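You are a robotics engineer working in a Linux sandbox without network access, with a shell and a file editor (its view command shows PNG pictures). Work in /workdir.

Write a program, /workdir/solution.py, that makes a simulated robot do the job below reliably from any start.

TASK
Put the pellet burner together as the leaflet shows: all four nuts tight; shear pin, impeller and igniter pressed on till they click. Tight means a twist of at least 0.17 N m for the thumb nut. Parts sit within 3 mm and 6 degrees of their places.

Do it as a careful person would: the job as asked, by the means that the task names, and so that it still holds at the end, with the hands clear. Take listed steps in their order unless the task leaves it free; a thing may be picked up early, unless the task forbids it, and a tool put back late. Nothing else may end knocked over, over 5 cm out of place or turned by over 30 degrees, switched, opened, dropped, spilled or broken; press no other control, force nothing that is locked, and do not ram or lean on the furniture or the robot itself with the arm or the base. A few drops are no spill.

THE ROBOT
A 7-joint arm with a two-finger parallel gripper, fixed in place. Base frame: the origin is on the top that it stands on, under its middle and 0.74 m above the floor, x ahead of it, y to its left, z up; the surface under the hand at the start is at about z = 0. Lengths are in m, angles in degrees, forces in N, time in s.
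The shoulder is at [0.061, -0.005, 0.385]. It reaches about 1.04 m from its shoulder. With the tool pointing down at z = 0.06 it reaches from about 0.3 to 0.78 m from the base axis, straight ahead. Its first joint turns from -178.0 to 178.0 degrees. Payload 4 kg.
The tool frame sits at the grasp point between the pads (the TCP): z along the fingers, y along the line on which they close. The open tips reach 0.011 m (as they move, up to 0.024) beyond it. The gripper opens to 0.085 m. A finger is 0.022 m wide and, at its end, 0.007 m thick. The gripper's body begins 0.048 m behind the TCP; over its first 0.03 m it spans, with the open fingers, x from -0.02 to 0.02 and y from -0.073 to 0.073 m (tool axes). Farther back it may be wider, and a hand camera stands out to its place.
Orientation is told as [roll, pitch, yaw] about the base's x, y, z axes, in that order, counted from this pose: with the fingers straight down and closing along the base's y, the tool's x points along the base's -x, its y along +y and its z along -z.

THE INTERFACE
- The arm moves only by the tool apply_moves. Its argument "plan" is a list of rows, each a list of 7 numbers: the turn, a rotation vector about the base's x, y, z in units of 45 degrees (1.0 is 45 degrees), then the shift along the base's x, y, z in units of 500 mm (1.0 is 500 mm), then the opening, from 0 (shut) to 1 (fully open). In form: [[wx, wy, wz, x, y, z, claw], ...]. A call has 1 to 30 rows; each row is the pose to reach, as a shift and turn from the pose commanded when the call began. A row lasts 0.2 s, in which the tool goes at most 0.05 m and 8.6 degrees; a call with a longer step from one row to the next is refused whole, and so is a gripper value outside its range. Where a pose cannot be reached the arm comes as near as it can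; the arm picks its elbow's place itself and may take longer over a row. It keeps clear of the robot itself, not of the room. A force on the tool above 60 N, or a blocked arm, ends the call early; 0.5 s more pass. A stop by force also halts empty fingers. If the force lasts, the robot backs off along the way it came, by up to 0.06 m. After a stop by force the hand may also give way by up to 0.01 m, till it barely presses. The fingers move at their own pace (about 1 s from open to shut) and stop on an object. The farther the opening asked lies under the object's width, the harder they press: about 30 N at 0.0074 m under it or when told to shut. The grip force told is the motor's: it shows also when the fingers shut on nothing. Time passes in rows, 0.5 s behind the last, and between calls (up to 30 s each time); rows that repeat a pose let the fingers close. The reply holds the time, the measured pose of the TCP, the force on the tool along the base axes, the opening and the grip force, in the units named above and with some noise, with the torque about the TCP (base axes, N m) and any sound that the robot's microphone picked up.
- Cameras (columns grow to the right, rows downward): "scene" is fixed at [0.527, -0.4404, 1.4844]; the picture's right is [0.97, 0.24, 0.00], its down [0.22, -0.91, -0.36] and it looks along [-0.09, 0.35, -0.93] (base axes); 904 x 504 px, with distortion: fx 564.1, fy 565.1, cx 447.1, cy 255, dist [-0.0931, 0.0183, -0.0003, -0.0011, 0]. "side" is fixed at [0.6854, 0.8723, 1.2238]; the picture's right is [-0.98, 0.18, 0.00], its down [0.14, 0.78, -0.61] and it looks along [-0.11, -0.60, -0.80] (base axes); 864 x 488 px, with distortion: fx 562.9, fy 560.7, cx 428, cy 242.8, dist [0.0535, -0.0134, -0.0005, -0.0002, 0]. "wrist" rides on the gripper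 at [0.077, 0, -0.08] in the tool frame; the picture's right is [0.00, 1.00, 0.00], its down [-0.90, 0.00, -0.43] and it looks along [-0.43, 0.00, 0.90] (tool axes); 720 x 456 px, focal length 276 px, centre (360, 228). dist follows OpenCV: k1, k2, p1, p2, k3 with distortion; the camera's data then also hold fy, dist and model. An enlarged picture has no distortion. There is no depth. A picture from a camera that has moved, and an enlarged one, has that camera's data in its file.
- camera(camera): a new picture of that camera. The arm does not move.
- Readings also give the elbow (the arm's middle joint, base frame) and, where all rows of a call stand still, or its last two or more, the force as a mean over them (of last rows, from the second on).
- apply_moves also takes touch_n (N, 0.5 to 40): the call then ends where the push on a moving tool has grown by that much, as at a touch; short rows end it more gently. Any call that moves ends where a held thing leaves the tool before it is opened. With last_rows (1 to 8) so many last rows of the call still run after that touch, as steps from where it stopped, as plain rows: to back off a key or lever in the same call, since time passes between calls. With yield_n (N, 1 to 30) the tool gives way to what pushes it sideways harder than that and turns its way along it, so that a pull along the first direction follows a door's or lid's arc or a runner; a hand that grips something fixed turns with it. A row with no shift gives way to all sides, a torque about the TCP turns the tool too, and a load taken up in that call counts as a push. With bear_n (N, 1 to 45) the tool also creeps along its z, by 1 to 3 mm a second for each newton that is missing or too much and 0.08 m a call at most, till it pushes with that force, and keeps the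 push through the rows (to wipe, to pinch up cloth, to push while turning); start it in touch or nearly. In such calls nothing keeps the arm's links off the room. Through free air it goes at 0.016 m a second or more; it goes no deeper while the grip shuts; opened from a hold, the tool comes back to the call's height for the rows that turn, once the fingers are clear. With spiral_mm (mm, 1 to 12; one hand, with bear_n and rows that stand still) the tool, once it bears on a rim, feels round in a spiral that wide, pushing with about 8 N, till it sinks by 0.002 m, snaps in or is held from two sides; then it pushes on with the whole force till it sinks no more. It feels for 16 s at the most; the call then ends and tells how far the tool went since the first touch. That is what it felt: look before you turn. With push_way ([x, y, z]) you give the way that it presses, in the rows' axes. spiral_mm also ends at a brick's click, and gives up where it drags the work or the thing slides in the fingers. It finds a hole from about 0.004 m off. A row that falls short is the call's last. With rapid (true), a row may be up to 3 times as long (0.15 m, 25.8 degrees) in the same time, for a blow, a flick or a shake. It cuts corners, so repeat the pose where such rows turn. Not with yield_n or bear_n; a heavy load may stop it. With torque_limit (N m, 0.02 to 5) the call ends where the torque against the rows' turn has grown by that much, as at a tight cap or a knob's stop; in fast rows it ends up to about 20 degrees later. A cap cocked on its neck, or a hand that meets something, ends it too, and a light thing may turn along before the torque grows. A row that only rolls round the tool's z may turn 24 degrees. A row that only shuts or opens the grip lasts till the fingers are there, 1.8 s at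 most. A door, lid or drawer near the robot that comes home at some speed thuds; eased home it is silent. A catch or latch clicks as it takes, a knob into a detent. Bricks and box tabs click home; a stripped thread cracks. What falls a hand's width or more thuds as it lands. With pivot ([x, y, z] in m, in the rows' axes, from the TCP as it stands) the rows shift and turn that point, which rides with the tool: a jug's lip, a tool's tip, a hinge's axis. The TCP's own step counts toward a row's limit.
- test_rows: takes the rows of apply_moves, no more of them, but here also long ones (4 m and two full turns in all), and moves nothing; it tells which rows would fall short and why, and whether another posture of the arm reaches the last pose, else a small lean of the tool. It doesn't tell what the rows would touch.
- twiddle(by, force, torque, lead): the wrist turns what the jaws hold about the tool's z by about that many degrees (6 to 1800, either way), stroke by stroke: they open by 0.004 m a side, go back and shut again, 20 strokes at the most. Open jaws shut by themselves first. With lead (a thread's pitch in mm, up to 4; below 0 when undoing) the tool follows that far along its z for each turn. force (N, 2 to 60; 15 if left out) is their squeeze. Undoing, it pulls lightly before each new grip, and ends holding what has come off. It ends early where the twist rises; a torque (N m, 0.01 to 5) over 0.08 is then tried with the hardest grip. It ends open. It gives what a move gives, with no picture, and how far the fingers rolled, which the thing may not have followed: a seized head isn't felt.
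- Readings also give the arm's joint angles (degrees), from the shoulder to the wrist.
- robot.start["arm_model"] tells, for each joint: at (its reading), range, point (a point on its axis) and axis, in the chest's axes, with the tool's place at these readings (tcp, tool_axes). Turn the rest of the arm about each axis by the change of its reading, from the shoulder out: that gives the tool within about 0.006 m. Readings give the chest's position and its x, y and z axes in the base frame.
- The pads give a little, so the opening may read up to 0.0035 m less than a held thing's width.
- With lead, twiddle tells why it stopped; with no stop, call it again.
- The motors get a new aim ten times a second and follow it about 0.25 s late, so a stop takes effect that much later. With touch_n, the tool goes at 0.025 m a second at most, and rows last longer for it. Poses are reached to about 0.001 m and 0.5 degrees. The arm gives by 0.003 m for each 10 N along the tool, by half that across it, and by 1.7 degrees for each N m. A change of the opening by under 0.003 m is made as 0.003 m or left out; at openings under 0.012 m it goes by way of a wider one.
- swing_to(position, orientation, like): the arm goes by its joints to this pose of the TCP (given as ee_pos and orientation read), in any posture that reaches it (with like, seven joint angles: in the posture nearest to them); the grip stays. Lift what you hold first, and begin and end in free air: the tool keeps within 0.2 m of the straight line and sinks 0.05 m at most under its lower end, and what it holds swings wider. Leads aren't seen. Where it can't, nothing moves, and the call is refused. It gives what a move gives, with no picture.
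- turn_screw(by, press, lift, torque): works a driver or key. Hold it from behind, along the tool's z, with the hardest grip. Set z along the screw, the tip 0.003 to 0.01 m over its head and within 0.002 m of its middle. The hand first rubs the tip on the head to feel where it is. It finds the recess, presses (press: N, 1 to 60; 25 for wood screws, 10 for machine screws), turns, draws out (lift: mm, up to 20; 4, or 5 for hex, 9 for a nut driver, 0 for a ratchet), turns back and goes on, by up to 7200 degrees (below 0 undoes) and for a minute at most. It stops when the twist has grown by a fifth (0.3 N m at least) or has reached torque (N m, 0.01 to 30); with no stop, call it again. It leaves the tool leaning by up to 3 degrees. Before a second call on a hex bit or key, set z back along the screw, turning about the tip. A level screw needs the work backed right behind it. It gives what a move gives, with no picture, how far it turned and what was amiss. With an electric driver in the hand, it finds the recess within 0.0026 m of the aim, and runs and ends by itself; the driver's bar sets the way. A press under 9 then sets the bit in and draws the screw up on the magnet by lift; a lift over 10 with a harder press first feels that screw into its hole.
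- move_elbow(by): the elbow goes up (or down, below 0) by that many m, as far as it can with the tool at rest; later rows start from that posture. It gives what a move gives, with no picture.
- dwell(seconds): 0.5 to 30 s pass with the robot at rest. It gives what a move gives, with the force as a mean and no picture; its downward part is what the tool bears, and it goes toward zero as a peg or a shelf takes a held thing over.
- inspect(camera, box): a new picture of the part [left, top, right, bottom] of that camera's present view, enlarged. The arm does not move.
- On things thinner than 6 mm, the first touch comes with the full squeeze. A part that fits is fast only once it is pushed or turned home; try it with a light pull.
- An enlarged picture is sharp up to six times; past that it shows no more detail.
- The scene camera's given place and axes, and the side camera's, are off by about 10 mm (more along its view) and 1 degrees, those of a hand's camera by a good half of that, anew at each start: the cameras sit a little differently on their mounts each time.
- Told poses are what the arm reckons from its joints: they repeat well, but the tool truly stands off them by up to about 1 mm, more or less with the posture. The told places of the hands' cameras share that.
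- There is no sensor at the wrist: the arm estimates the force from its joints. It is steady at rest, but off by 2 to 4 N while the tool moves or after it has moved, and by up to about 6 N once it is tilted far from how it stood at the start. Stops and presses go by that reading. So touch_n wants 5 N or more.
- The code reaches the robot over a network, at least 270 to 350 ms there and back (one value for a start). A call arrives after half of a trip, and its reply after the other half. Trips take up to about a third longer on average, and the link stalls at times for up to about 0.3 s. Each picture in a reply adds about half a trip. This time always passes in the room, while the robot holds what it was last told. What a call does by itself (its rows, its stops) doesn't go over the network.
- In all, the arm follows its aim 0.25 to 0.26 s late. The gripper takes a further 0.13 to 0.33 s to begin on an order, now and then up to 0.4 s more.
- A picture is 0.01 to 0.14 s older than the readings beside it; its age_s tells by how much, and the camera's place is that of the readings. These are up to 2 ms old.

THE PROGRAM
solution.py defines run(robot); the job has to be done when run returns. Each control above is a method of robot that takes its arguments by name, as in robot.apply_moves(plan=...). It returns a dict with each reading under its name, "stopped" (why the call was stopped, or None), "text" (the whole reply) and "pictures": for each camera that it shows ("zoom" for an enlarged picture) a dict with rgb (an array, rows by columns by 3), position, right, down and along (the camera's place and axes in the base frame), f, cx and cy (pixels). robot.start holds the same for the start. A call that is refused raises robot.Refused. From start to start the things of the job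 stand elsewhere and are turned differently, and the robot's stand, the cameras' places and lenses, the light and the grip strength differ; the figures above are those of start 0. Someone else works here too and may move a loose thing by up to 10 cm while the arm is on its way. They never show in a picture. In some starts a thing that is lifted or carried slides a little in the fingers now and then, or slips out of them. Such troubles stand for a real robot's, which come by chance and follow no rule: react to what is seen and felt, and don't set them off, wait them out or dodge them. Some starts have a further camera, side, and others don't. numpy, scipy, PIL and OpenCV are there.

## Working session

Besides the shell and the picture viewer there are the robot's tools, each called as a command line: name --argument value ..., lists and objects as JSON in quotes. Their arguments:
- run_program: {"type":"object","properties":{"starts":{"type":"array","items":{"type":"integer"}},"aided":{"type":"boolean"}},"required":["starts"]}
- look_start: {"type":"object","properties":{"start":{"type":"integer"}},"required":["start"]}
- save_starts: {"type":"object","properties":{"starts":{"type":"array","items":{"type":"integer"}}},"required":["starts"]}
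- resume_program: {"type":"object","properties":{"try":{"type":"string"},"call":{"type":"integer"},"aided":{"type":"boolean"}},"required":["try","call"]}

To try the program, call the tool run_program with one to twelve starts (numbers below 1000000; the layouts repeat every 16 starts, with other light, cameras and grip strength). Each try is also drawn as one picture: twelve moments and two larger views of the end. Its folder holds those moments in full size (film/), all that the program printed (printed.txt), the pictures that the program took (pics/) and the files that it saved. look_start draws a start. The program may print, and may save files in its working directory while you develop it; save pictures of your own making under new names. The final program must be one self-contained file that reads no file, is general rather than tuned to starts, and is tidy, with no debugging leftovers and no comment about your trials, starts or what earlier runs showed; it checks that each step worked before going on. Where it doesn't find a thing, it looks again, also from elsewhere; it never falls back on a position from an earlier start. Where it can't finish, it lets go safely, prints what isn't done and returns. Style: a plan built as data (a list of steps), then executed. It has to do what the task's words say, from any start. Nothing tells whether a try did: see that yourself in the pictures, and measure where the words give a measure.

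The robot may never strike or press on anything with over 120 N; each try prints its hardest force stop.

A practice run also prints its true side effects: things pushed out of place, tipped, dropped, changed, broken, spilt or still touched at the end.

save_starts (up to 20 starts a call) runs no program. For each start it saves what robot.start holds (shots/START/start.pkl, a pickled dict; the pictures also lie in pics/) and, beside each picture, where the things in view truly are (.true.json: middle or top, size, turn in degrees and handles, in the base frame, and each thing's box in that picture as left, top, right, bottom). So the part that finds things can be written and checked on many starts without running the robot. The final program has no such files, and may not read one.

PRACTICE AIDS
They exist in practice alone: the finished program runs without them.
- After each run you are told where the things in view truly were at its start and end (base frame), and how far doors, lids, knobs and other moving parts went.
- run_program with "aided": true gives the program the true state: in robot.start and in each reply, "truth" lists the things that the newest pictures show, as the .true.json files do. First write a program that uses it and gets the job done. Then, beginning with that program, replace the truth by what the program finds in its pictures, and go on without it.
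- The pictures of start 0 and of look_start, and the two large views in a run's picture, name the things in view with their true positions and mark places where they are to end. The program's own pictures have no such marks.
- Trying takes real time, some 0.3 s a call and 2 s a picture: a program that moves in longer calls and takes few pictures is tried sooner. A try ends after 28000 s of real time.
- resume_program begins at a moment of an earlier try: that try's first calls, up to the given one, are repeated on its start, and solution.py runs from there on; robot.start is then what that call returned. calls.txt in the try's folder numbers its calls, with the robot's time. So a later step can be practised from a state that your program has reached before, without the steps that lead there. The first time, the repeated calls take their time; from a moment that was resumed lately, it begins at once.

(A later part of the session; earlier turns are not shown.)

```bash
cd /workdir; cat src/g_hand.py src/h_scout.py
```

```text
# ---------------------------------------------------------------- moving among the things

LOOSE_HEIGHT = 0.105     # no loose thing is taller
TRAVEL_ROOM = 0.02


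def raised(T, height):
    return shifted(T, max(0.0, height - T[2, 3]) * UP)


class Hand(Arm):
    """The arm with the bench round it and the thing that it carries (load, at in_hand in the tool's frame)."""

    def __init__(self, robot):
        self.bench = self.load = self.in_hand = self.load_width = None
        super().__init__(robot)

    def note(self, reply):
        super().note(reply)
        if self.load:
            self.load.pose = self.tool @ self.in_hand
        return reply

    def holds(self):
        return self.reply['grip_force'] > 5 and abs(self.width - self.load_width) < 5 * MM

    def room(self, tool):
        """How far the arm, the hand and its load stay from everything else with the tool there."""
        bench, load = self.bench, self.load
        gaps = [bench.hand_gap(tool, self.width, [load], TRAVEL_ROOM), bench.arm_gap(tool)]
        if load:
            gaps.append(gap(bounds(load.kind.model), tool @ self.in_hand, bench.obstacles([load]), TRAVEL_ROOM))
        return min(gaps)

    def hang(self, tool):
        """How far the hand and its load reach below the tool point."""
        points = (hand_boxes(self.width) * MM)[:, CORNER_PICKS].reshape(-1, 3)
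        if self.load:
            points = np.vstack([points, apply(self.in_hand, self.load.kind.model.corners)])
        return -(points @ tool[2, :3]).min()

    def route(self, goal):
        """The lowest way by the joints, from above the tool to above the goal, that passes over everything."""
        kinematics, routes = self.kinematics, []
        lowest = LOOSE_HEIGHT + max(self.hang(self.aim), self.hang(goal))
        for height in lowest + np.array([0, 0.03, 0.06, 0.09, 0.13, 0.17, 0.22, 0.28]):
            way = kinematics.way(*(kinematics.within_reach(raised(T, height)) for T in (self.aim, goal)))
            least = min(map(self.room, way))
            if min(T[2, 3] - self.hang(T) for T in way) < LOOSE_HEIGHT - 0.015:
                least = min(least, TRAVEL_ROOM / 2)
            legs = int(abs(kinematics.posture(way[-1])[0] - kinematics.posture(way[0])[0]) / 65) + 1
            routes.append((least, [way[k] for k in np.linspace(0, len(way) - 1, legs + 1).astype(int)]))
            if least >= TRAVEL_ROOM:
                break
        least, stops = max(routes, key=lambda route: route[0])
        if least < 4 * MM:
            raise Trouble('there is no free way')
        return stops

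    def travel(self, goal):
        if np.linalg.norm((goal - self.aim)[:2, 3]) > 0.02 or angle_between(goal, self.aim) > 12:
            top, *stops = self.route(goal)
            if apart(top, self.aim) > 2 * MM:
                self.go([raised(self.aim, min(top[2, 3], self.aim[2, 3] + 0.06)), top])
            for T in stops:
                self.swing(T)
        self.go([goal])

    def settle(self, T):
        """Takes out what the tool stands beside T."""
        for _ in range(3):
            miss = (T[:3, 3] - self.tool[:3, 3]) * [1, 1, 0]
            if np.linalg.norm(miss) > 0.4 * MM:
                self.go([shifted(self.aim, 0.55 * miss)])

    def viewpoint(self, place, distance, attempt=0):
        """A free tool pose whose camera looks at place from about that far; each attempt is from another side."""
        options, bearing = [], self.kinematics.bearing(place)
        for side, lean, extra in itertools.product(range(-90, 91, 30), (25.5, 12, 0, 40), (0, 0.06, 0.13)):
            T = hand_pose([0, 0, 0], bearing + side, lean)
            camera = T @ WRIST_CAMERA
            wanted = shifted(T, place - (distance + extra) * camera[:3, 2] - camera[:3, 3])
            T = self.kinematics.within_reach(raised(wanted, LOOSE_HEIGHT + 0.03))
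            cost = abs(side - (0, 60, -60)[attempt % 3]) / 90 + abs(lean - 25.5) / 30 + (extra + apart(T, wanted)) / 0.05
            options.append((cost + self.kinematics.strain(T), T))
        best = cheapest(options, lambda T: (0 if self.room(T) >= TRAVEL_ROOM else np.inf, None))
        if best is None:
            raise Trouble('there is nowhere to look from')
        return best[1]
# ---------------------------------------------------------------- looking

SURE, LIKELY, POSSIBLE = 0.8, 0.55, 0.3      # scores of a match
STATION_HEIGHT = 0.48


def overlap(one, other):
    """Whether two things would take up the same room."""
    if np.linalg.norm(one.middle - other.middle) > one.kind.model.radius + other.kind.model.radius:
        return False
    if {one.kind.name, other.kind.name} in ({'auger', 'rest'}, {'stand', 'pin'}, {'stand', 'igniter'}):
        return False
    outlines = [cv2.convexHull(np.float32(thing.corners[:, :2] / MM)) for thing in (one, other)]
    return cv2.intersectConvexConvex(*outlines)[0] > 0.3 * min(map(cv2.contourArea, outlines))


class Scout:
    """Finds the chassis and the things round it, and keeps their poses true."""

    def __init__(self, hand):
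        self.hand, self.kinematics = hand, hand.kinematics
        self.bench, self.leads, self.stations, self.in_stand = None, [], [], set(IN_STAND)

    def station(self, bearing, radius, lean=25.5):
        return hand_pose(self.kinematics.shoulder * [1, 1, 0] + radius * heading(bearing) + STATION_HEIGHT * UP, bearing, lean)

    def set_up(self):
        """Finds the chassis, and from several pictures of it how the camera sits on its mount."""
        hand, first = self.hand, self.kinematics.bearing(self.hand.tool[:3, 3])
        inward = -35 if first > 0 else 35
        for T in [self.station(first + k * inward, *spot) for spot in ((0.36, 16), (0.46, 25.5)) for k in (0, 1, 2)]:
            hand.swing(T)
            hand.go([T])
            view = hand.look()
            chassis, score = find_chassis(view)
            if score > 0.48:
                self.bench = hand.bench = Bench(self.kinematics, pose([*chassis[:2, 3], DECK * MM], yaw=yaw_of(chassis)))
                if self.calibrate([view]):
                    return
        raise Trouble('the chassis was not found')

    def calibrate(self, views):
        hand, guess = self.hand, self.bench.chassis
        bearing = self.kinematics.bearing(guess[:3, 3])
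        fits = [fit_chassis(views[0], guess, 0.028)]
        for side, height in ((-100, 0.27), (0, 0.2), (100, 0.22), (50, 0.3), (-50, 0.22), (0, 0.32)):
            hand.travel(self.kinematics.within_reach(hand_pose([*guess[:2, 3], height], bearing + side)))
            view = hand.look()
            T = fit_chassis(view, guess, 0.028)
            hit, seen = match(CHASSIS, T, [view])
            if hit > 0.5 and seen > 0.55:
                views, fits = views + [view], fits + [T]
            if len(views) == 4:
                self.bench.chassis, hand.mount = calibrate(views, fits)
                return True
        return False

    def missing(self):
        counts = {kind: kind.count - sum(thing.kind is kind for thing in self.bench.things) for kind in KINDS.values()}
        return [kind for kind, count in counts.items() if count > 0]

    def model_of(self, kind):
        return filled_stand(self.in_stand) if kind.name == 'stand' else kind.model

    def next_stations(self):
        """Places to look from, not used before, that together show the whole table."""
        bench, spots = self.bench, self.bench.spots(0.04) + 0.015 * UP
        spots = spots[np.min([model.distance(apply(inverse(T), spots)) for model, T in bench.furniture()], 0) > 0.015]
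        options = []
        for bearing, radius, lean in itertools.product(range(-120, 121, 10), (0.3, 0.42, 0.55), (25.5, 10)):
            T = self.station(bearing, radius, lean)
            fresh = all(apart(T, used) > 0.07 for used in self.stations)
            if fresh and np.isfinite(self.kinematics.strain(T)) and self.hand.room(T) >= TRAVEL_ROOM:
                camera = Camera(T @ WRIST_CAMERA, self.hand.mount, FULL_OPENING)
                near = np.linalg.norm((spots - camera.eye)[:, :2], axis=1) < 0.42
                options.append((T, near & camera.inside(camera.project(spots), 25) & camera.sees(spots, bench.furniture())))
        chosen, unseen = [], np.ones(len(spots), bool)
        while options and len(chosen) < 5:
            T, shown = max(options, key=lambda option: (option[1] & unseen).sum())
            if (shown & unseen).sum() < 8:
                break
            chosen.append(T)
            unseen &= ~shown
        self.stations += chosen
        return sorted(chosen, key=lambda T: self.kinematics.bearing(T[:3, 3]))

    def note_leads(self, view, centre, reach):
        """Notes where in the view, within reach of centre, each missing thing may lie."""
        others = self.bench.bodies()
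        spots = self.bench.spots(0.004)
        spots = spots[view.inside(view.project(spots), 5)]
        spots = spots[~mask_at(view.covered(others + [view.fingers]), view.project(spots + 0.015 * UP))]
        if len(spots) < 100:
            return
        masks = colour_masks(view, spots[::len(spots) // 500 + 1])
        spots = spots[np.linalg.norm((spots - centre)[:, :2], axis=1) < reach]
        for kind in self.missing():
            found = search(kind, self.model_of(kind), at_mm(0, 0, kind.lift), view, masks, spots, others)
            self.leads += [Thing(kind, T, score) for score, T in found if score > POSSIBLE]

    def follow_leads(self):
        """Takes the best leads for true; a doubtful one only after a closer look."""
        leads, self.leads, refuted = sorted(self.leads, key=lambda lead: -lead.score), [], []
        for lead in leads:
            doubts = [other for other in refuted if other.kind is lead.kind]
            if lead.kind not in self.missing() or any(overlap(lead, other) for other in self.bench.things + doubts):
                continue
            if lead.score < SURE and lead.kind.name in ('rest', 'mug'):
                if lead.score > LIKELY:
                    self.admit(lead)
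            elif lead.score >= SURE or (len(doubts) < 3 and self.visit(lead)):
                self.admit(lead)
            else:
                refuted.append(lead)

    def admit(self, thing):
        self.bench.things.append(thing)
        if thing.kind.name == 'stand':
            self.bench.things += [Thing(KINDS[name], thing.pose @ IN_STAND[name]) for name in sorted(self.in_stand)]

    def visit(self, thing, attempt=0):
        self.hand.travel(self.hand.viewpoint(thing.middle, 0.26, attempt))
        return self.refit(thing, self.hand.look(thing.corners, 0.02), 8 * MM) > LIKELY

    def refit(self, thing, view, reach):
        """Fits a lying thing anew within reach of its pose, and tells how well it matches."""
        model, others = self.model_of(thing.kind), self.bench.bodies([thing])
        if thing.kind.name == 'stand':
            others = self.bench.furniture()
        shifts, trials = grid(reach, reach, 0, step=1.5 * MM), []
        for yaw in (0, -6, 6) if thing.kind.period else (0,):
            T = pose(thing.middle, yaw=yaw) @ shifted(thing.pose, -thing.middle)
            scores = scan(model, T, shifts, view, 1.2 * MM, model.radius / 20, others)
            trials.append((scores.max(), shifted(T, shifts[scores.argmax()])))
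        T = max(trials, key=lambda trial: trial[0])[1]
        flat = tilt_of(T) < 4 and not thing.kind.lift
        stray = spread(3, 3, 0.4, 0.4, 0.4, 4) if flat else spread(3, 3, 2, 4, 4, 4)
        T = refine(model, T, [view], stray, (3, 2, 1.5, 1, 1), others)
        hit, seen = match(model, T, [view], others)
        thing.score = hit / thing.kind.usual * min(1, seen / 0.5)
        if thing.score > LIKELY:
            thing.pose = T
        return thing.score

    def needed(self):
        return [kind for kind in self.missing() if kind.name not in ('rest', 'mug')]

    def survey(self):
        """Looks over the whole table, from new places each time, until all parts are found."""
        for _ in range(3):
            views = []
            for T in self.next_stations():
                self.hand.travel(T)
                views.append(self.hand.panorama())
            if self.bench.leaflet is None:
                self.bench.leaflet = find_leaflet(self.bench.chassis, views)
            for view in views:
                self.note_leads(view, view.eye, 0.55)
            self.follow_leads()
            if not self.needed():
                return
        raise Trouble('not found: ' + ', '.join(kind.name for kind in self.needed()))

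    def find_again(self, thing):
        """Searches for a thing that is not where it was: near there first, then everywhere."""
        self.bench.things.remove(thing)
        place = thing.middle * [1, 1, 0]
        for attempt in range(2):
            self.hand.travel(self.hand.viewpoint(place, 0.36, attempt))
            self.note_leads(self.hand.panorama(), place, 0.2)
            self.follow_leads()
            if not self.needed():
                return
        self.survey()
```

```bash
cd /workdir; cat src/i_fitter.py src/j_plan.py; cat dev/z_log.py dev/lib.py dev/lg.sh dev/sub.py dev/build.sh dev/plan.py
```

```text
# ---------------------------------------------------------------- taking and fitting parts

TOUCH = 6.0          # N
HOVER = 8.0          # mm between a carried part and its seat's entry while it is lined up
TIGHT = 0.3          # N m
PITCH = 1.0          # mm


@dataclass
class Release:
    """How a part is let go: the turn of its seat, how many mm above it, and the opening."""
    yaw: float
    drop: float
    opening: float


class Fitter:
    def __init__(self, hand, scout):
        self.hand, self.scout, self.bench = hand, scout, hand.bench

    # ---- choosing

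    def seat(self, step):
        host = self.bench.named(step.host, fitted=True)[0].pose if step.host else self.bench.chassis
        return pose(apply(host, step.seat[:3, 3]), yaw=yaw_of(host))

    def release_for(self, thing, step, hold, known):
        """The cost of fitting a thing that is held so, and how to let go of it; known keeps what was worked out."""
        seat, best = self.seat(step), (np.inf, None)
        for drop, yaw in itertools.product(step.drops, alike_turns(thing.kind)):
            tool = seat @ pose([0, 0, drop * MM], yaw=yaw) @ hold.tool
            if drop / 4 < best[0] and -tool[2, 2] > STEEPEST:
                key = (tuple(np.round(tool[:3] * [300, 300, 300, 3000]).ravel()), hold.width)
                if key not in known:
                    known[key] = set_cost(self.bench, thing, tool, hold.width)
                cost, opening = known[key]
                if cost + drop / 4 < best[0]:
                    best = (cost + drop / 4, Release(yaw, drop, opening))
        return best

    def choose(self, step):
        """The part for this step, a hold on it and the opening to come with.  If no hold lets it be fitted,
        the hold is one with which it can be laid down better."""
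        known, things = {}, self.bench.named(step.part)

        def to_seat(option):
            later = self.release_for(option[0], step, option[1], known)[0]
            cost, opening = pick_cost(self.bench, *option) if np.isfinite(later) else (np.inf, None)
            return cost + later, opening

        def to_table(option):
            rest = best_rest(option[0].kind, option[1])
            cost, opening = (np.inf, None) if rest is None else pick_cost(self.bench, *option)
            return cost + (tilt_of(rest) / 5 + tool_tilt(rest @ option[1].tool) / 12 if opening else 0), opening

        best = None
        for rolled in (False, True):
            if best is None or best[0] > 5:
                options = [(hold.cost, (thing, hold)) for thing in things for hold in possible_holds(thing, rolled)]
                best = cheapest(options, to_seat, best)
                best = cheapest([(cost + 6, option) for cost, option in options], to_table, best)
        if best is None:
            raise Trouble(f'there is no way to hold the {step.part}')
        return (*best[1], best[2])

    # ---- taking

    def reach_in(self, hover, tool):
        hand = self.hand
        hand.go([hover, between(hover, tool, 0.25)])
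        if not hand.follow([tool], step=0.005, touch_n=TOUCH):
            hand.go([hover])
            raise Trouble('the fingers met something on their way')

    def fetch(self, step):
        hand = self.hand
        thing, hold, opening = self.choose(step)
        hand.travel(hover_over(thing, thing.pose @ hold.coming))
        hand.grip(opening)
        if self.scout.refit(thing, hand.look(thing.corners, 0.03), 12 * MM) < LIKELY:
            self.scout.find_again(thing)
            raise Trouble(f'the {step.part} was not where it had been')
        if not np.isfinite(pick_cost(self.bench, thing, hold)[0]):
            raise Trouble(f'the {step.part} needs another hold')
        tool = thing.pose @ hold.coming
        hover = hover_over(thing, tool)
        self.reach_in(hover, tool)
        miss = (inverse(hand.tool) @ tool)[:3, 3] * [1, 0, 1]
        hand.load_width = hold.width
        hand.grip(0.0)
        if not hand.holds():
            hand.grip(opening)
            hand.go([hover])
            raise Trouble(f'the fingers did not close on the {step.part}')
        hand.load, hand.in_hand = thing, pose(miss) @ inverse(hold.tool)
        self.scout.in_stand.discard(step.part)

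    def gauge(self, view):
        """Measures how the load lies in the fingers, where it may have slid."""
        hand, load = self.hand, self.hand.load
        model, axes, guess = load.kind.model, view.tool[:3, :3], view.tool @ hand.in_hand
        pads = apply(inverse(guess), view.tool[:3, 3] + 0.015 * axes[:, 2])
        shifts, trials = grid(0.012, 0, 0.012, step=MM) @ axes.T, []
        for pitch in (0, -5, 5, -10, 10, -16, 16):
            T = pose(apply(guess, pads), turn(pitch * axes[:, 1])) @ shifted(guess, -apply(guess, pads))
            scores = scan(model, T, shifts, view, MM, model.radius / 25, ()) - 4 * np.linalg.norm(shifts, axis=1)
            trials.append((scores.max() - abs(pitch) / 400, shifted(T, shifts[scores.argmax()])))
        slid = max(trials, key=lambda trial: trial[0])[1]
        fits = [refine(model, T, [view], stray, (2.5, 1.8, 1.2, 0.8, 0.6, 0.6), (), axes, pivot=pads)
                for T, stray in ((guess, spread(1, 0.5, 0.4, 0.7, 1.2, 1)), (slid, spread(4, 0.6, 4, 1, 6, 2)))]
        scores = [match(model, T, [view])[0] / load.kind.usual for T in fits]
        best = int(scores[1] > scores[0] + 0.08)
        if scores[best] < 0.4:
            raise Trouble(f'the {load.kind.name} is not seen in the fingers')
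        hand.in_hand, load.pose = inverse(view.tool) @ fits[best], fits[best]

    # ---- setting down

    def height_over(self, seat):
        return (self.hand.load.pose[2, 3] - seat[2, 3]) / MM

    def lower(self, seat, height, touch=TOUCH, stride=0.003):
        """Lowers the load to that many mm over the seat, or until it bears; tells how high it then is."""
        hand = self.hand
        hand.follow([shifted(hand.aim, (height - self.height_over(seat)) * MM * UP)], step=stride, touch_n=touch)
        if not hand.holds():
            raise Trouble(f'the {hand.load.kind.name} has left the fingers')
        return self.height_over(seat)

    def let_go(self, opening, back=0.02):
        hand, thing = self.hand, self.hand.load
        hand.load = None
        hand.grip(opening)
        hand.go([backed(hand.aim, back)], step=0.015)
        return thing

    def lay_aside(self):
        """Lays the load on a free place of the table, as nearly upright as its hold allows."""
        hand, load = self.hand, self.hand.load
        hold = Hold(None, inverse(hand.in_hand), hand.load_width)
        rest = best_rest(load.kind, hold)
        place, opening = parking_place(self.bench, load, hold, load.pose if rest is None else rest)
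        hand.travel(shifted(place, 0.025 * UP) @ hold.tool)
        self.lower(place, -4)
        self.let_go(opening, 0.045)
        if self.scout.refit(load, hand.look(load.corners, 0.02), 12 * MM) < LIKELY:
            self.scout.find_again(load)

    def sight_seat(self, step, views):
        """Measures the chassis and the step's host from here."""
        bench = self.bench
        others = [thing.body for thing in bench.things]
        bench.place_chassis(refine(CHASSIS, bench.chassis, views, spread(2, 2, 1, 0.02, 0.02, 0.3), (3, 2, 1.2, 0.8, 0.8), others))
        for host in bench.named(step.host, fitted=True):
            host.pose = refine(*host.body, views, spread(0.7, 0.7, 0.2, 0.1, 0.1, 1), (2, 1.2, 0.8, 0.6), bench.bodies([host]))

    def line_up(self, step):
        """Brings the load over its seat; gives the seat as it is to be turned, and how to let go there."""
        hand, load = self.hand, self.hand.load
        for _ in range(4):
            release = self.release_for(load, step, Hold(None, inverse(hand.in_hand), hand.load_width), {})[1]
            if release is None:
                raise Trouble(f'the {step.part} cannot be fitted as it is held')
            above = pose([0, 0, (step.entry + HOVER) * MM], yaw=release.yaw)
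            hand.travel(self.seat(step) @ above @ inverse(hand.in_hand))
            close = hand.look(np.vstack([load.corners, load.corners - HOVER * MM * UP]), 0.008)
            self.gauge(close)
            self.sight_seat(step, [close, hand.look()])
            wanted = self.seat(step) @ above
            if apart(wanted, load.pose) < 2.5 * MM and angle_between(wanted, load.pose) < 2.5:
                return self.seat(step) @ pose(yaw=release.yaw), release
        raise Trouble(f'the {step.part} does not come into line')

    def enter(self, step):
        """Lines the load up and lowers it as far as it goes freely."""
        hand = self.hand
        for attempt in range(4):
            seat, release = self.line_up(step)
            start = seat @ at_mm(0, 0, step.entry + 2.5) @ inverse(hand.in_hand)
            hand.go([start])
            hand.settle(start)
            if self.lower(seat, release.drop or -2.5) < release.drop + step.tight + 2:
                return seat, release
            hand.go([shifted(hand.aim, (step.entry + HOVER - self.height_over(seat)) * MM * UP)])
        raise Trouble(f'the {step.part} does not go in')

    def check_seated(self, thing, seat):
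        """Looks whether a part that has been let go sits in its place."""
        bench, model = self.bench, thing.kind.model
        thing.pose = seat
        view, others = self.hand.look(thing.corners, 0.008), bench.bodies([thing])
        lifts = np.arange(-2, 12, 0.7)[:, None] * MM * UP
        T = shifted(seat, lifts[(scan(model, seat, lifts, view, MM, model.radius / 25, others) - 8 * abs(lifts[:, 2])).argmax()])
        thing.pose = T = refine(model, T, [view], spread(0.7, 0.7, 1.5, 1, 1, 2), (2.5, 1.8, 1.2, 0.8, 0.8), others)
        score = match(model, T, [view], others)[0] / thing.kind.usual
        if score < 0.45 or apart(T, seat) > 2.8 * MM or angle_between(T, seat) > 5.5:
            raise Trouble(f'the {thing.kind.name} does not sit in its place')
        thing.seated = inverse(bench.chassis) @ pose([*T[:2, 3], seat[2, 3]], yaw=yaw_of(T))
        thing.pose = bench.chassis @ thing.seated

    # ---- the plan's actions

    def set_down(self, step):
        seat, release = self.enter(step)
        self.check_seated(self.let_go(release.opening), seat)

    def press_on(self, step):
        hand = self.hand
        hand.heard = ''
        seat, release = self.enter(step)
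        for _ in range(5):
            if 'click' in hand.heard:
                break
            self.lower(seat, -4, 7, 0.001)
        self.check_seated(self.let_go(release.opening), seat)

    def screw_on(self, step):
        hand, kinematics = self.hand, self.hand.kinematics
        seat, release = self.enter(step)
        head = seat[:3, 3] + (self.height_over(seat) + 9.4) * MM * UP + tip_reach(hand.load_width) * UP
        nut = self.let_go(release.opening, 0.03)
        leans = (hand_pose(head, kinematics.bearing(head), -lean) for lean in np.arange(0, 8, 0.5))
        tool = next(T for T in leans if kinematics.stretch(shifted(T, -step.tight * MM * UP)) > NEAREST)
        hand.go([backed(tool, 0.03)])
        self.reach_in(backed(tool, 0.03), tool)
        for _ in range(6):
            hand.call('twiddle', by=1800, force=15, torque=TIGHT, lead=PITCH)
            if hand.stopped:
                break
        hand.opening = release.opening
        hand.go([backed(hand.aim, 0.02)])
        if 'torque asked' not in hand.heard:
            raise Trouble('the nut does not come tight')
        self.check_seated(nut, seat)
# ---------------------------------------------------------------- the plan

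@dataclass
class Step:
    part: str
    action: str             # a method of Fitter
    seat: np.ndarray        # on the host, or else on the chassis
    entry: float            # mm over the seat at which the part first meets something
    host: str = None
    tight: float = 0.0      # mm over the seat down to which it goes freely
    drops: tuple = (0,)     # mm over the seat at which it may be let go


PLAN = [
    Step('fan', 'set_down', at_mm(*FAN_AT, 0), 46),
    Step('pot', 'set_down', at_mm(*POT_AT, -42.7), 42.7),
    Step('guard', 'set_down', at_mm(*FAN_AT, 25), 21),
    *(Step('nut', 'screw_on', at_mm(*at, 33), 13, tight=7) for at in FAN_STUDS),
    *(Step('nut', 'screw_on', at_mm(*at, 3), 14.2, tight=7) for at in POT_STUDS),
    Step('bearing', 'set_down', at_mm(-63.7, AXIS, 0), 7),
    Step('motor', 'set_down', at_mm(-145.6, AXIS, 0), 16.1),
    Step('auger', 'set_down', at_mm(43, 0, 18.2), 17, 'motor', drops=(4, 5.5, 7, 8.5, 10)),
    Step('impeller', 'press_on', at_mm(0, 6, 62.3), 11.7, 'motor', tight=7),
    Step('pin', 'press_on', at_mm(43, 0, 6), 18.1, 'motor', tight=7),
    Step('cover', 'set_down', at_mm(12, AXIS, 0), 32),
    Step('igniter', 'press_on', at_mm(*IGNITER_AT, -48), 48, tight=15),
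    Step('spreader', 'set_down', at_mm(0, 0, 50.8), 8.5, 'pot'),
    Step('funnel', 'set_down', at_mm(-34.2, 0, 39), 8, 'cover'),
]


def carry_out(fitter, step):
    hand = fitter.hand
    for _ in range(5):
        try:
            if hand.load and hand.holds():
                fitter.lay_aside()
            elif hand.load:
                lost, hand.load = hand.load, None
                hand.grip(FULL_OPENING)
                fitter.scout.find_again(lost)
            fitter.fetch(step)
            return getattr(fitter, step.action)(step)
        except Trouble as trouble:
            print(f'{step.part}: {trouble}')
    raise Trouble(f'the {step.part} could not be fitted')


def run(robot):
    hand = Hand(robot)
    scout = Scout(hand)
    left = list(PLAN)
    try:
        scout.set_up()
        scout.survey()
        fitter = Fitter(hand, scout)
        while left:
            carry_out(fitter, left[0])
            left.pop(0)
    except Trouble as trouble:
        print(f'Stopped, as {trouble}. Not fitted: {", ".join(step.part for step in left)}.')
import time, traceback, pickle
np.set_printoptions(precision=2, suppress=True, linewidth=200)
_LOG = open('log.txt', 'w')
_NAMES = {'fire pot': 'pot', 'flame spreader': 'spreader', 'combustion fan': 'fan', 'fan guard': 'guard', 'auger motor': 'motor', 'nylon bearing': 'bearing', 'auger': 'auger', 'auger cover': 'cover', 'pellet funnel': 'funnel', 'thumb nut': 'nut', 'cooling impeller': 'impeller', 'igniter rod': 'igniter', 'shear pin': 'pin'}
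_S = dict(n=0, pic=0, truth=[], t=0)
def log(*a):
    print(f"[{_S['n']} {_S['t']:.0f}s]", *a, file=_LOG, flush=True)
def _show(T): return f"({T[0,3]*1e3:.1f} {T[1,3]*1e3:.1f} {T[2,3]*1e3:.1f} | {np.round(turn_of(pose(yaw=-yaw_of(T))@T)[:2],1)} {yaw_of(T):.1f})"
def _diff(A, B): return f"d{(A[:3,3]-B[:3,3])*1e3} r{turn_of(A@inverse(B))}"
def _vs(thing):
    c = [t for t in _S['truth'] if _NAMES.get(t['name']) == thing.kind.name]
    if not c: return ''
    t = min(c, key=lambda t: np.linalg.norm(thing.middle - t['centre']))
    return f"vs-truth {(thing.middle - t['centre'])*1e3} yaw {wrap(yaw_of(thing.pose)-t['yaw'], thing.kind.period or 1):.0f} tilt {t['tilt']}"
class _Robot:
    def __init__(s, r): s.r, s.start, s.Refused = r, r.start, r.Refused
    def __getattr__(s, name):
        def f(**kw):
            _S['n'] += 1
            try: rep = getattr(s.r, name)(**kw)
            except s.Refused as e:
                log('REFUSED', name, str(e)[:300]); raise
            if rep.get('truth'): _S['truth'] = rep['truth']['things'] if isinstance(rep['truth'], dict) else rep['truth']
            if 't' in rep: _S['t'] = rep['t']
            if 'ee_pos' in rep:
                opts = {k: v for k, v in kw.items() if k not in ('plan', 'position', 'orientation', 'like')}
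                extra = [l for l in rep['text'].split('\n') if l.split(':')[0] not in ('t', 'ee_pos', 'orientation', 'force', 'moment', 'grip_width', 'grip_force', 'joint angles', 'elbow', 'chest position', 'chest axes', 'truth', "joints allow a turn about the tool's z of") and l.strip()]
                log('   .', name, len(kw.get('plan', [])) or '', opts or '', 'p', (np.array(rep['ee_pos']) * 1e3).round(1), 'F', np.round(rep['force'], 0), 'w %.1f' % (rep['grip_width'] * 1e3), 'g %.0f' % rep['grip_force'], 'q', np.round(rep['joint angles']).astype(int), 'STOP ' + str(rep['stopped']) if rep['stopped'] else '', ' | '.join(extra)[:400])
            return rep
        return f
def _wrap(cls, name, after=None, before=None):
    old = getattr(cls, name)
    def new(self, *a, **k):
        t0 = time.process_time()
        b = before(self, *a, **k) if before else None
        try: r = old(self, *a, **k)
        except Trouble as e:
            raise
        if after: log(name, after(self, r, b, *a, **k), '' if time.process_time() - t0 < 2 else 'cpu %.0f' % (time.process_time() - t0))
        return r
    setattr(cls, name, new)
_wrap(Scout, 'set_up', lambda s, r, b: f"{_show(s.bench.chassis)} mount {s.hand.mount[:3,3]*1e3} {turn_of(s.hand.mount)}")
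_wrap(Scout, 'survey', lambda s, r, b: f"stations {len(s.stations)} " + ' '.join(f"{t.kind.name}:{t.score:.2f}" for t in s.bench.things))
_wrap(Scout, 'find_again', lambda s, r, b, t: t.kind.name)
_wrap(Scout, 'refit', lambda s, r, b, t, *a: f"{t.kind.name} {r:.2f} {_show(t.pose)} {_diff(t.pose, b)} {_vs(t)}", lambda s, t, *a: t.pose)
_wrap(Fitter, 'choose', lambda s, r, b, st: f"== {st.part} hold {_show(r[1].coming @ inverse(pose(rotation=FINGERS_DOWN)))} w {r[1].width*1e3:.0f} cost {r[1].cost:.1f} open {r[2]*1e3:.0f}")
_wrap(Fitter, 'gauge', lambda s, r, b, v: f"{_diff(s.hand.in_hand, b)} m {np.round(match(*s.hand.load.body, [v]), 2)} {_vs(s.hand.load)}", lambda s, v: s.hand.in_hand)
_wrap(Fitter, 'sight_seat', lambda s, r, b, st, v: f"{_diff(s.seat(st), b)} m {np.round(match(CHASSIS, s.bench.chassis, v, [t.body for t in s.bench.things]), 2)}", lambda s, st, v: s.seat(st))
_wrap(Fitter, 'lower', lambda s, r, b, seat, h, *a: f"to {h} {a} -> {r:.1f} off {(s.hand.load.pose - seat)[:2,3]*1e3}")
_check = Fitter.check_seated
def _check_seated(s, thing, seat):
    try: return _check(s, thing, seat)
    finally: log('seated', thing.kind.name, _show(inverse(s.bench.chassis) @ thing.pose), _diff(thing.pose, seat), _vs(thing))
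Fitter.check_seated = _check_seated
_match = match
def match(model, T, views, others=()):
    _S['last'] = _match(model, T, views, others)
    return _S['last']
_wrap(Fitter, 'lay_aside', lambda s, r, b: '')
print = lambda *a, _p=print, **k: _p(*a, **k) if k else (_p(*a), log('PRINT', *a))
_run = run
def run(robot):
    try: _run(_Robot(robot))
    except Exception:
        log(traceback.format_exc()); print(traceback.format_exc()[-600:])
import pickle,sys,glob,time,json,os
for f in sorted(glob.glob('/workdir/src/[a-y]_*.py')): exec(compile(open(f).read(),f,'exec'))
from mont import mont
np.set_printoptions(precision=3,suppress=True,linewidth=170)
def draw(view,items,gamma=0.75,others=()):
    im=(255*(view.rgb/255.)**gamma).astype(np.uint8)
    for k,(model,T) in enumerate(items):
        pts,_=outline(model,T,view,3*view.pixel(apply(T,model.middle)),others)
        for u in view.project(apply(T,pts)): im[int(u[1]),int(u[0])]=[(0,255,0),(255,0,255),(255,255,0)][k%3]
    return im
def show(T): return f"({T[0,3]*1e3:.2f} {T[1,3]*1e3:.2f} {T[2,3]*1e3:.2f} | {np.round(turn_of(pose(yaw=-yaw_of(T))@T)[:2],2)} yaw {yaw_of(T):.2f})"
import re
def loadpic(png):
    d=json.load(open(png[:-4]+'.json')); d['rgb']=cv2.imread(png)[:,:,::-1].copy(); return d
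def runpics(folder):
    return [(os.path.basename(p)[:-4],loadpic(p)) for p in sorted(glob.glob(folder+'/pics/*.png')) if not os.path.basename(p).startswith('000')]
def surveydir(k): return sorted(glob.glob(f'/workdir/runs/00[678]_start{k}'))[-1]
def truth(k):
    out=[]
    for f in sorted(glob.glob(f'/workdir/shots/{k}/pics/*.true.json')):
        for t in json.load(open(f))['things']:
            if not any(o['name']==t['name'] and o['centre']==t['centre'] for o in out): out.append(t)
    return out
def mosaics(k):
    """survey views emulated as 2x mosaics"""
    cal=pickle.load(open('/workdir/dev/cal.pkl','rb')); P=[p for n,p in runpics(surveydir(k))]; out=[]
    for s in range(4):
        full=dict(P[5*s]); im=cv2.resize(full['rgb'],None,fx=2,fy=2,interpolation=cv2.INTER_CUBIC)
        for t in P[5*s+1:5*s+5]:
            z=2*full['f']/t['f']; A=np.array([[z,0,2*full['cx']-z*t['cx']+0.5*z-0.5],[0,z,2*full['cy']-z*t['cy']+0.5*z-0.5]])
            w=cv2.warpAffine(t['rgb'],A,(1440,912),flags=cv2.INTER_LINEAR); m=cv2.warpAffine(np.full((456,720),255,np.uint8),A,(1440,912))>254
            im[m]=w[m]
        full.update(rgb=im,f=2*full['f'],cx=2*full['cx'],cy=2*full['cy']); out.append(View(full,cal[k][1],0.085))
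    return cal[k][0],out
#!/bin/bash
# lg.sh run start [grep -v pattern]: the log without the call lines
grep -v '^\[[0-9]* [0-9]*s\]    \. ' /workdir/runs/$1_start$2/log.txt | cut -c1-${3:-190}
def sub(p,a,b,cnt=1):
    p='/workdir/'+p; s=open(p).read(); assert a in s,(p,a); open(p,'w').write(s.replace(a,b,cnt))
def cut(p,start,end,new):
    p='/workdir/'+p; s=open(p).read(); i=s.index(start); j=s.index(end,i) if end else len(s); open(p,'w').write(s[:i]+new+s[j:])
#!/bin/bash
# usage: build.sh [extra dev file ...]   concatenates src/[a-y]_*.py (+ extras) into solution.py
cd /workdir
python - "$@" <<'PY'
import glob,sys
files=sorted(glob.glob('src/[a-y]_*.py'))+sys.argv[1:]
open('solution.py','w').write('\n\n\n'.join(open(f).read().strip('\n') for f in files)+'\n')
PY
python -m py_compile solution.py && wc -l solution.py
from lib import *
from det import NAMES
NAMES=dict(NAMES,**{'igniter rod':'igniter','shear pin':'pin'})
CAL=pickle.load(open('/workdir/dev/cal.pkl','rb')); DET={r[0]:r for r in pickle.load(open('/workdir/dev/det.pkl','rb'))}
class FakeHand: pass
def world(k):
    st=pickle.load(open(f'/workdir/shots/{k}/start.pkl','rb'))
    kin=Kinematics(st); b=Bench(kin,CAL[k][0])
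    b.leaflet=DET[k][1] if k in DET else b.chassis@at_mm(0,220,-60)
    for t in truth(k):
        if t['name'] not in NAMES: continue
        K=KINDS[NAMES[t['name']]]; T=pose(yaw=t['yaw']); T=shifted(T,t['centre']-apply(T,K.model.middle))
        if K.name not in('auger','pin','igniter'): T[2,3]=0
        if any(o.kind is K and apart(o.pose,T)<0.01 for o in b.things): continue
        b.things.append(Thing(K,T))
    ig=b.named('igniter')[0].pose
    b.things.append(Thing(KINDS['stand'],ig@inverse(IN_STAND['igniter'])))
    if k in DET:
        c=[(s,T) for s,n,T,v in DET[k][2] if n=='rest']
        if c: b.things.append(Thing(KINDS['rest'],max(c,key=lambda x:x[0])[1]))
    b.things.append(Thing(KINDS['mug'],b.chassis@at_mm(-525,350,-60)))
    h=FakeHand(); h.bench=b; h.kinematics=kin
    return b,Fitter(h,None)
def desc(h): 
    return f"t{tool_tilt(h.tool):.0f}"+(f"r{angle_between(h.tool,h.coming):.0f}" if angle_between(h.tool,h.coming)>1 else '')
def do(b,f,step):
    s=''
    for _ in range(4):
        try: th,h,op=f.choose(step)
        except Trouble as e: return s+'NONE',None
        c,rel=f.release_for(th,step,h,{})
        s+=desc(h)+(f"o{(op-h.width)*500:.0f}" if op-h.width<0.013 else '')
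        if rel: 
            th.pose=f.seat(step)@pose(yaw=rel.yaw); th.seated=inverse(b.chassis)@th.pose
            return s+(f"d{rel.drop}" if rel.drop else '')+(f"c{c:.0f}" if c>1.5 else ''),th
        th.pose,_=parking_place(b,th,h,best_rest(th.kind,h)); s+='>PARK>'
    return s+'LOOP',None
def one(k):
    b,f=world(k); out=[]; t0=time.time()
    for step in PLAN:
        s,th=do(b,f,step)
        if th is None and b.named(step.part):
            th=b.named(step.part)[0]; th.pose=f.seat(step); th.seated=inverse(b.chassis)@th.pose
        out.append(step.part[:3]+':'+s)
    return f"{k} {time.time()-t0:.0f}s "+' '.join(out)
if __name__=='__main__':
    from multiprocessing import Pool
    for r in Pool(2).imap(one,list(map(int,sys.argv[1:])) or range(16)): print(r,flush=True)
```

```bash
cd /workdir; dev/lg.sh 011 0 200 | sed -n '1,400p' | awk '/== auger/{p=1} p' | head -70; ls runs/011_start0 runs/011_start0/film
```

```text
[158 278s] choose == auger hold (19.7 -0.0 21.1 | [0. 2.] -0.0) w 12 cost 0.2 open 26 cpu 15
[163 306s] refit auger 1.26 (494.6 -153.6 20.5 | [-0.6  0. ] 49.8) d[-1.93  2.59  2.11] r[ 0.01 -0.88  0.75] vs-truth [0.07 0.63 0.42] yaw -0 tilt 0 
[170 324s] gauge d[-0.79 -0.39  1.4 ] r[-0.17 -0.04 -0.25] m [0.46 0.49] vs-truth [-0.72 -0.03  0.36] yaw 0 tilt 1 
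[171 324s] sight_seat d[-0.33  0.06  0.11] r[ 0.   0.  -0.3] m [0.65 0.2 ] 
[176 331s] lower to 10 () -> 10.4 off [-0.27 -0.27] 
[179 334s] seated auger (-104.3 -17.3 18.2 | [-0.1  0.1] 0.4) d[ 1.27  0.91 -0.  ] r[0.   0.   0.35] vs-truth [-0.99  0.01  0.24] yaw -0 tilt 0
[179 334s] choose == impeller hold (-1.7 0.3 36.2 | [0. 5.] 170.0) w 16 cost 0.4 open 30 
[184 344s] refit impeller 1.23 (736.0 240.7 0.5 | [-0.1 -0.1] 32.1) d[ 0.12 -0.04 -0.38] r[ 0.2  -0.03 -0.19] vs-truth [-0.07  0.72  0.06] yaw 0 tilt 0 
[191 356s] gauge d[-0.45 -0.33  0.7 ] r[ 0.47  0.19 -0.19] m [0.78 0.61] vs-truth [-0.44  0.49 -0.19] yaw 0 tilt 1 
[192 356s] sight_seat d[-0.36 -0.25 -0.55] r[0.   0.   0.08] m [0.81 0.21] 
[194 361s] lower to -2.5 () -> 2.2 off [0.44 0.26] 
[195 363s] lower to -4 (7, 0.001) -> 2.2 off [0.44 0.26] 
[196 365s] lower to -4 (7, 0.001) -> 2.2 off [0.44 0.26] 
[197 367s] lower to -4 (7, 0.001) -> 2.2 off [0.44 0.26] 
[198 369s] lower to -4 (7, 0.001) -> 2.2 off [0.44 0.26] 
[199 371s] lower to -4 (7, 0.001) -> 2.2 off [0.44 0.26] 
[202 373s] seated impeller (-146.3 -11.2 62.2 | [ 0.1 -0. ] 160.5) d[ 0.61  0.13 -0.  ] r[0.   0.   0.21] vs-truth [-0.62  0.46 -1.54] yaw 1 tilt 0
[202 373s] choose == pin hold (1.1 1.4 45.2 | [-0. -5.] -130.0) w 18 cost 0.4 open 32 cpu 5
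[208 388s] refit pin 1.30 (165.2 -270.8 37.6 | [ 0.1 -0.2] -116.3) d[ 0.2  -0.27 -0.1 ] r[-0.08 -0.08 -0.49] vs-truth [ 0.24  1.28 -1.17] yaw -0 tilt 0 
[216 404s] gauge d[-0.33 -0.17 -0.02] r[ 0.17  0.09 -0.03] m [0.4 0.7] vs-truth [-0.13 -0.36 -0.34] yaw 0 tilt 0 
[217 404s] sight_seat d[0.76 0.08 0.08] r[0.  0.  0.5] m [0.8  0.18] 
[220 408s] lower to -2.5 () -> 18.0 off [-0.25 -0.25] 
[223 411s] gauge d[ 0.07 -0.07  0.03] r[ 0.06  0.29 -0.02] m [0.36 0.7 ] vs-truth [-0.06  0.45 -0.22] yaw 0 tilt 1 
[224 411s] sight_seat d[-0.08  0.18  0.5 ] r[ 0.   0.  -0.2] m [0.77 0.18] 
[227 416s] lower to -2.5 () -> 17.5 off [ 0.13 -0.  ] 
[230 418s] gauge d[-0.3  -0.05 -0.  ] r[ 0.14 -0.59 -0.01] m [0.35 0.69] vs-truth [-0.03 -0.18 -0.09] yaw -0 tilt 3 
[231 418s] sight_seat d[-0.51 -0.37  0.01] r[ 0.    0.   -0.12] m [0.83 0.2 ] 
[234 423s] lower to -2.5 () -> 17.9 off [-0.83 -0.42] 
[237 426s] gauge d[-0.23 -0.03 -0.01] r[-0.   -0.8   0.01] m [0.33 0.7 ] vs-truth [-0.02  0.03 -0.91] yaw -0 tilt 4 
[238 426s] sight_seat d[ 0.35  0.01 -0.36] r[0.   0.   0.33] m [0.81 0.18] 
[240 430s] lower to -2.5 () -> 18.0 off [-0.37  0.25] 
[241 430s] PRINT pin: the pin does not go in
[245 439s] lower to -4 () -> -0.3 off [-0.29 -0.32] 
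[248 442s] refit pin 1.19 (422.2 324.6 -0.4 | [-0.   0.2] -4.1) d[-0.62 -0.87 -0.14] r[-0.1   0.07  0.15] vs-truth [ 0.24 -0.42 -1.17] yaw -0 tilt 0 
[248 442s] lay_aside  
[248 442s] choose == pin hold (0.0 0.0 44.3 | [0. 0.] -130.0) w 18 cost 0.0 open 32 cpu 4
[251 449s] refit pin 1.19 (422.4 324.3 -0.5 | [-0.   0.1] -4.6) d[ 0.17 -0.28 -0.04] r[-0.04 -0.09 -0.49] vs-truth [ 0.38 -0.69 -1.21] yaw 0 tilt 0 
[258 461s] gauge d[ 0.13 -0.15  0.03] r[ 0.11  0.34 -0.  ] m [0.4 0.7] vs-truth [-0.34  0.05 -0.15] yaw 0 tilt 1 
[259 461s] sight_seat d[-0.26  0.68  0.23] r[ 0.    0.   -0.85] m [0.76 0.18] 
[262 466s] lower to -2.5 () -> 7.1 off [-0.07  0.08] 
[263 468s] lower to -4 (7, 0.001) -> 6.6 off [-0.11  0.04] 
[264 470s] lower to -4 (7, 0.001) -> 6.0 off [-0.06 -0.01] 
[265 473s] lower to -4 (7, 0.001) -> 5.1 off [-0.33 -0.26] 
[266 475s] lower to -4 (7, 0.001) -> 5.1 off [-0.38 -0.32] 
[267 477s] lower to -4 (7, 0.001) -> 5.0 off [-0.43 -0.37] 
[270 480s] seated pin (-103.3 -17.5 6.0 | [0.1 0.1] 129.9) d[ 0.14 -0.28 -0.  ] r[-0.    0.   -0.01] vs-truth [-0.3   0.25 -6.74] yaw -0 tilt 1
[270 480s] choose == cover hold (1.1 3.8 41.6 | [-18.1   4.7] -1.5) w 49 cost 4.0 open 72 cpu 5
[275 496s] refit cover 0.96 (867.7 64.6 -0.2 | [0.3 0.3] 116.3) d[-1.29 -0.58 -0.02] r[-0.32  0.66  0.05] vs-truth [-0.24 -0.24 -0.77] yaw 0 tilt 0 
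[280 505s] PRINT cover: the fingers did not close on the cover
[280 505s] choose == cover hold (0.0 4.6 40.3 | [-24.  -0.] -0.0) w 49 cost 5.0 open 75 cpu 5
[283 514s] refit cover 0.99 (868.6 65.0 -0.5 | [0.2 0.3] 115.9) d[ 0.92  0.38 -0.32] r[ 0.04 -0.08 -0.41] vs-truth [-0.35  0.12 -1.09] yaw -0 tilt 0 
[288 523s] PRINT cover: the fingers did not close on the cover
[288 523s] choose == cover hold (0.0 4.6 40.3 | [-24.  -0.] -0.0) w 49 cost 5.0 open 75 cpu 5
[291 531s] refit cover 0.97 (870.3 66.0 -0.4 | [0.2 0.3] 116.3) d[1.7  0.99 0.06] r[ 0.03 -0.03  0.4 ] vs-truth [-0.66  0.1  -1.03] yaw 0 tilt 0 
[296 540s] PRINT cover: the fingers did not close on the cover
[296 540s] choose == cover hold (0.0 4.6 40.3 | [-24.  -0.] -0.0) w 49 cost 5.0 open 75 cpu 5
[299 547s] refit cover 0.97 (871.7 67.1 -0.4 | [0.2 0.3] 116.9) d[1.38 1.11 0.08] r[ 0.   -0.    0.55] vs-truth [-0.27  0.22 -0.96] yaw -0 tilt 0 
[304 556s] PRINT cover: the fingers did not close on the cover
[304 556s] choose == cover hold (0.0 4.6 40.3 | [-24.  -0.] -0.0) w 49 cost 5.0 open 75 cpu 5
[307 563s] refit cover 0.98 (873.4 67.7 -0.3 | [0.2 0.3] 117.3) d[1.68 0.66 0.08] r[-0.    0.02  0.4 ] vs-truth [-0.58  0.87 -0.88] yaw 0 tilt 0 
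[312 573s] PRINT cover: the fingers did not close on the cover
[312 573s] PRINT Stopped, as the cover could not be fitted. Not fitted: cover, igniter, spreader, funnel.
runs/011_start0:
calls.txt
film
film.png
log.txt
pics
printed.txt
solution.py

runs/011_start0/film:
00_0s.png
01_34s.png
02_50s.png
03_103s.png
04_131s.png
05_169s.png
06_201s.png
07_256s.png
08_327s.png
09_407s.png
10_479s.png
11_573s.png
```

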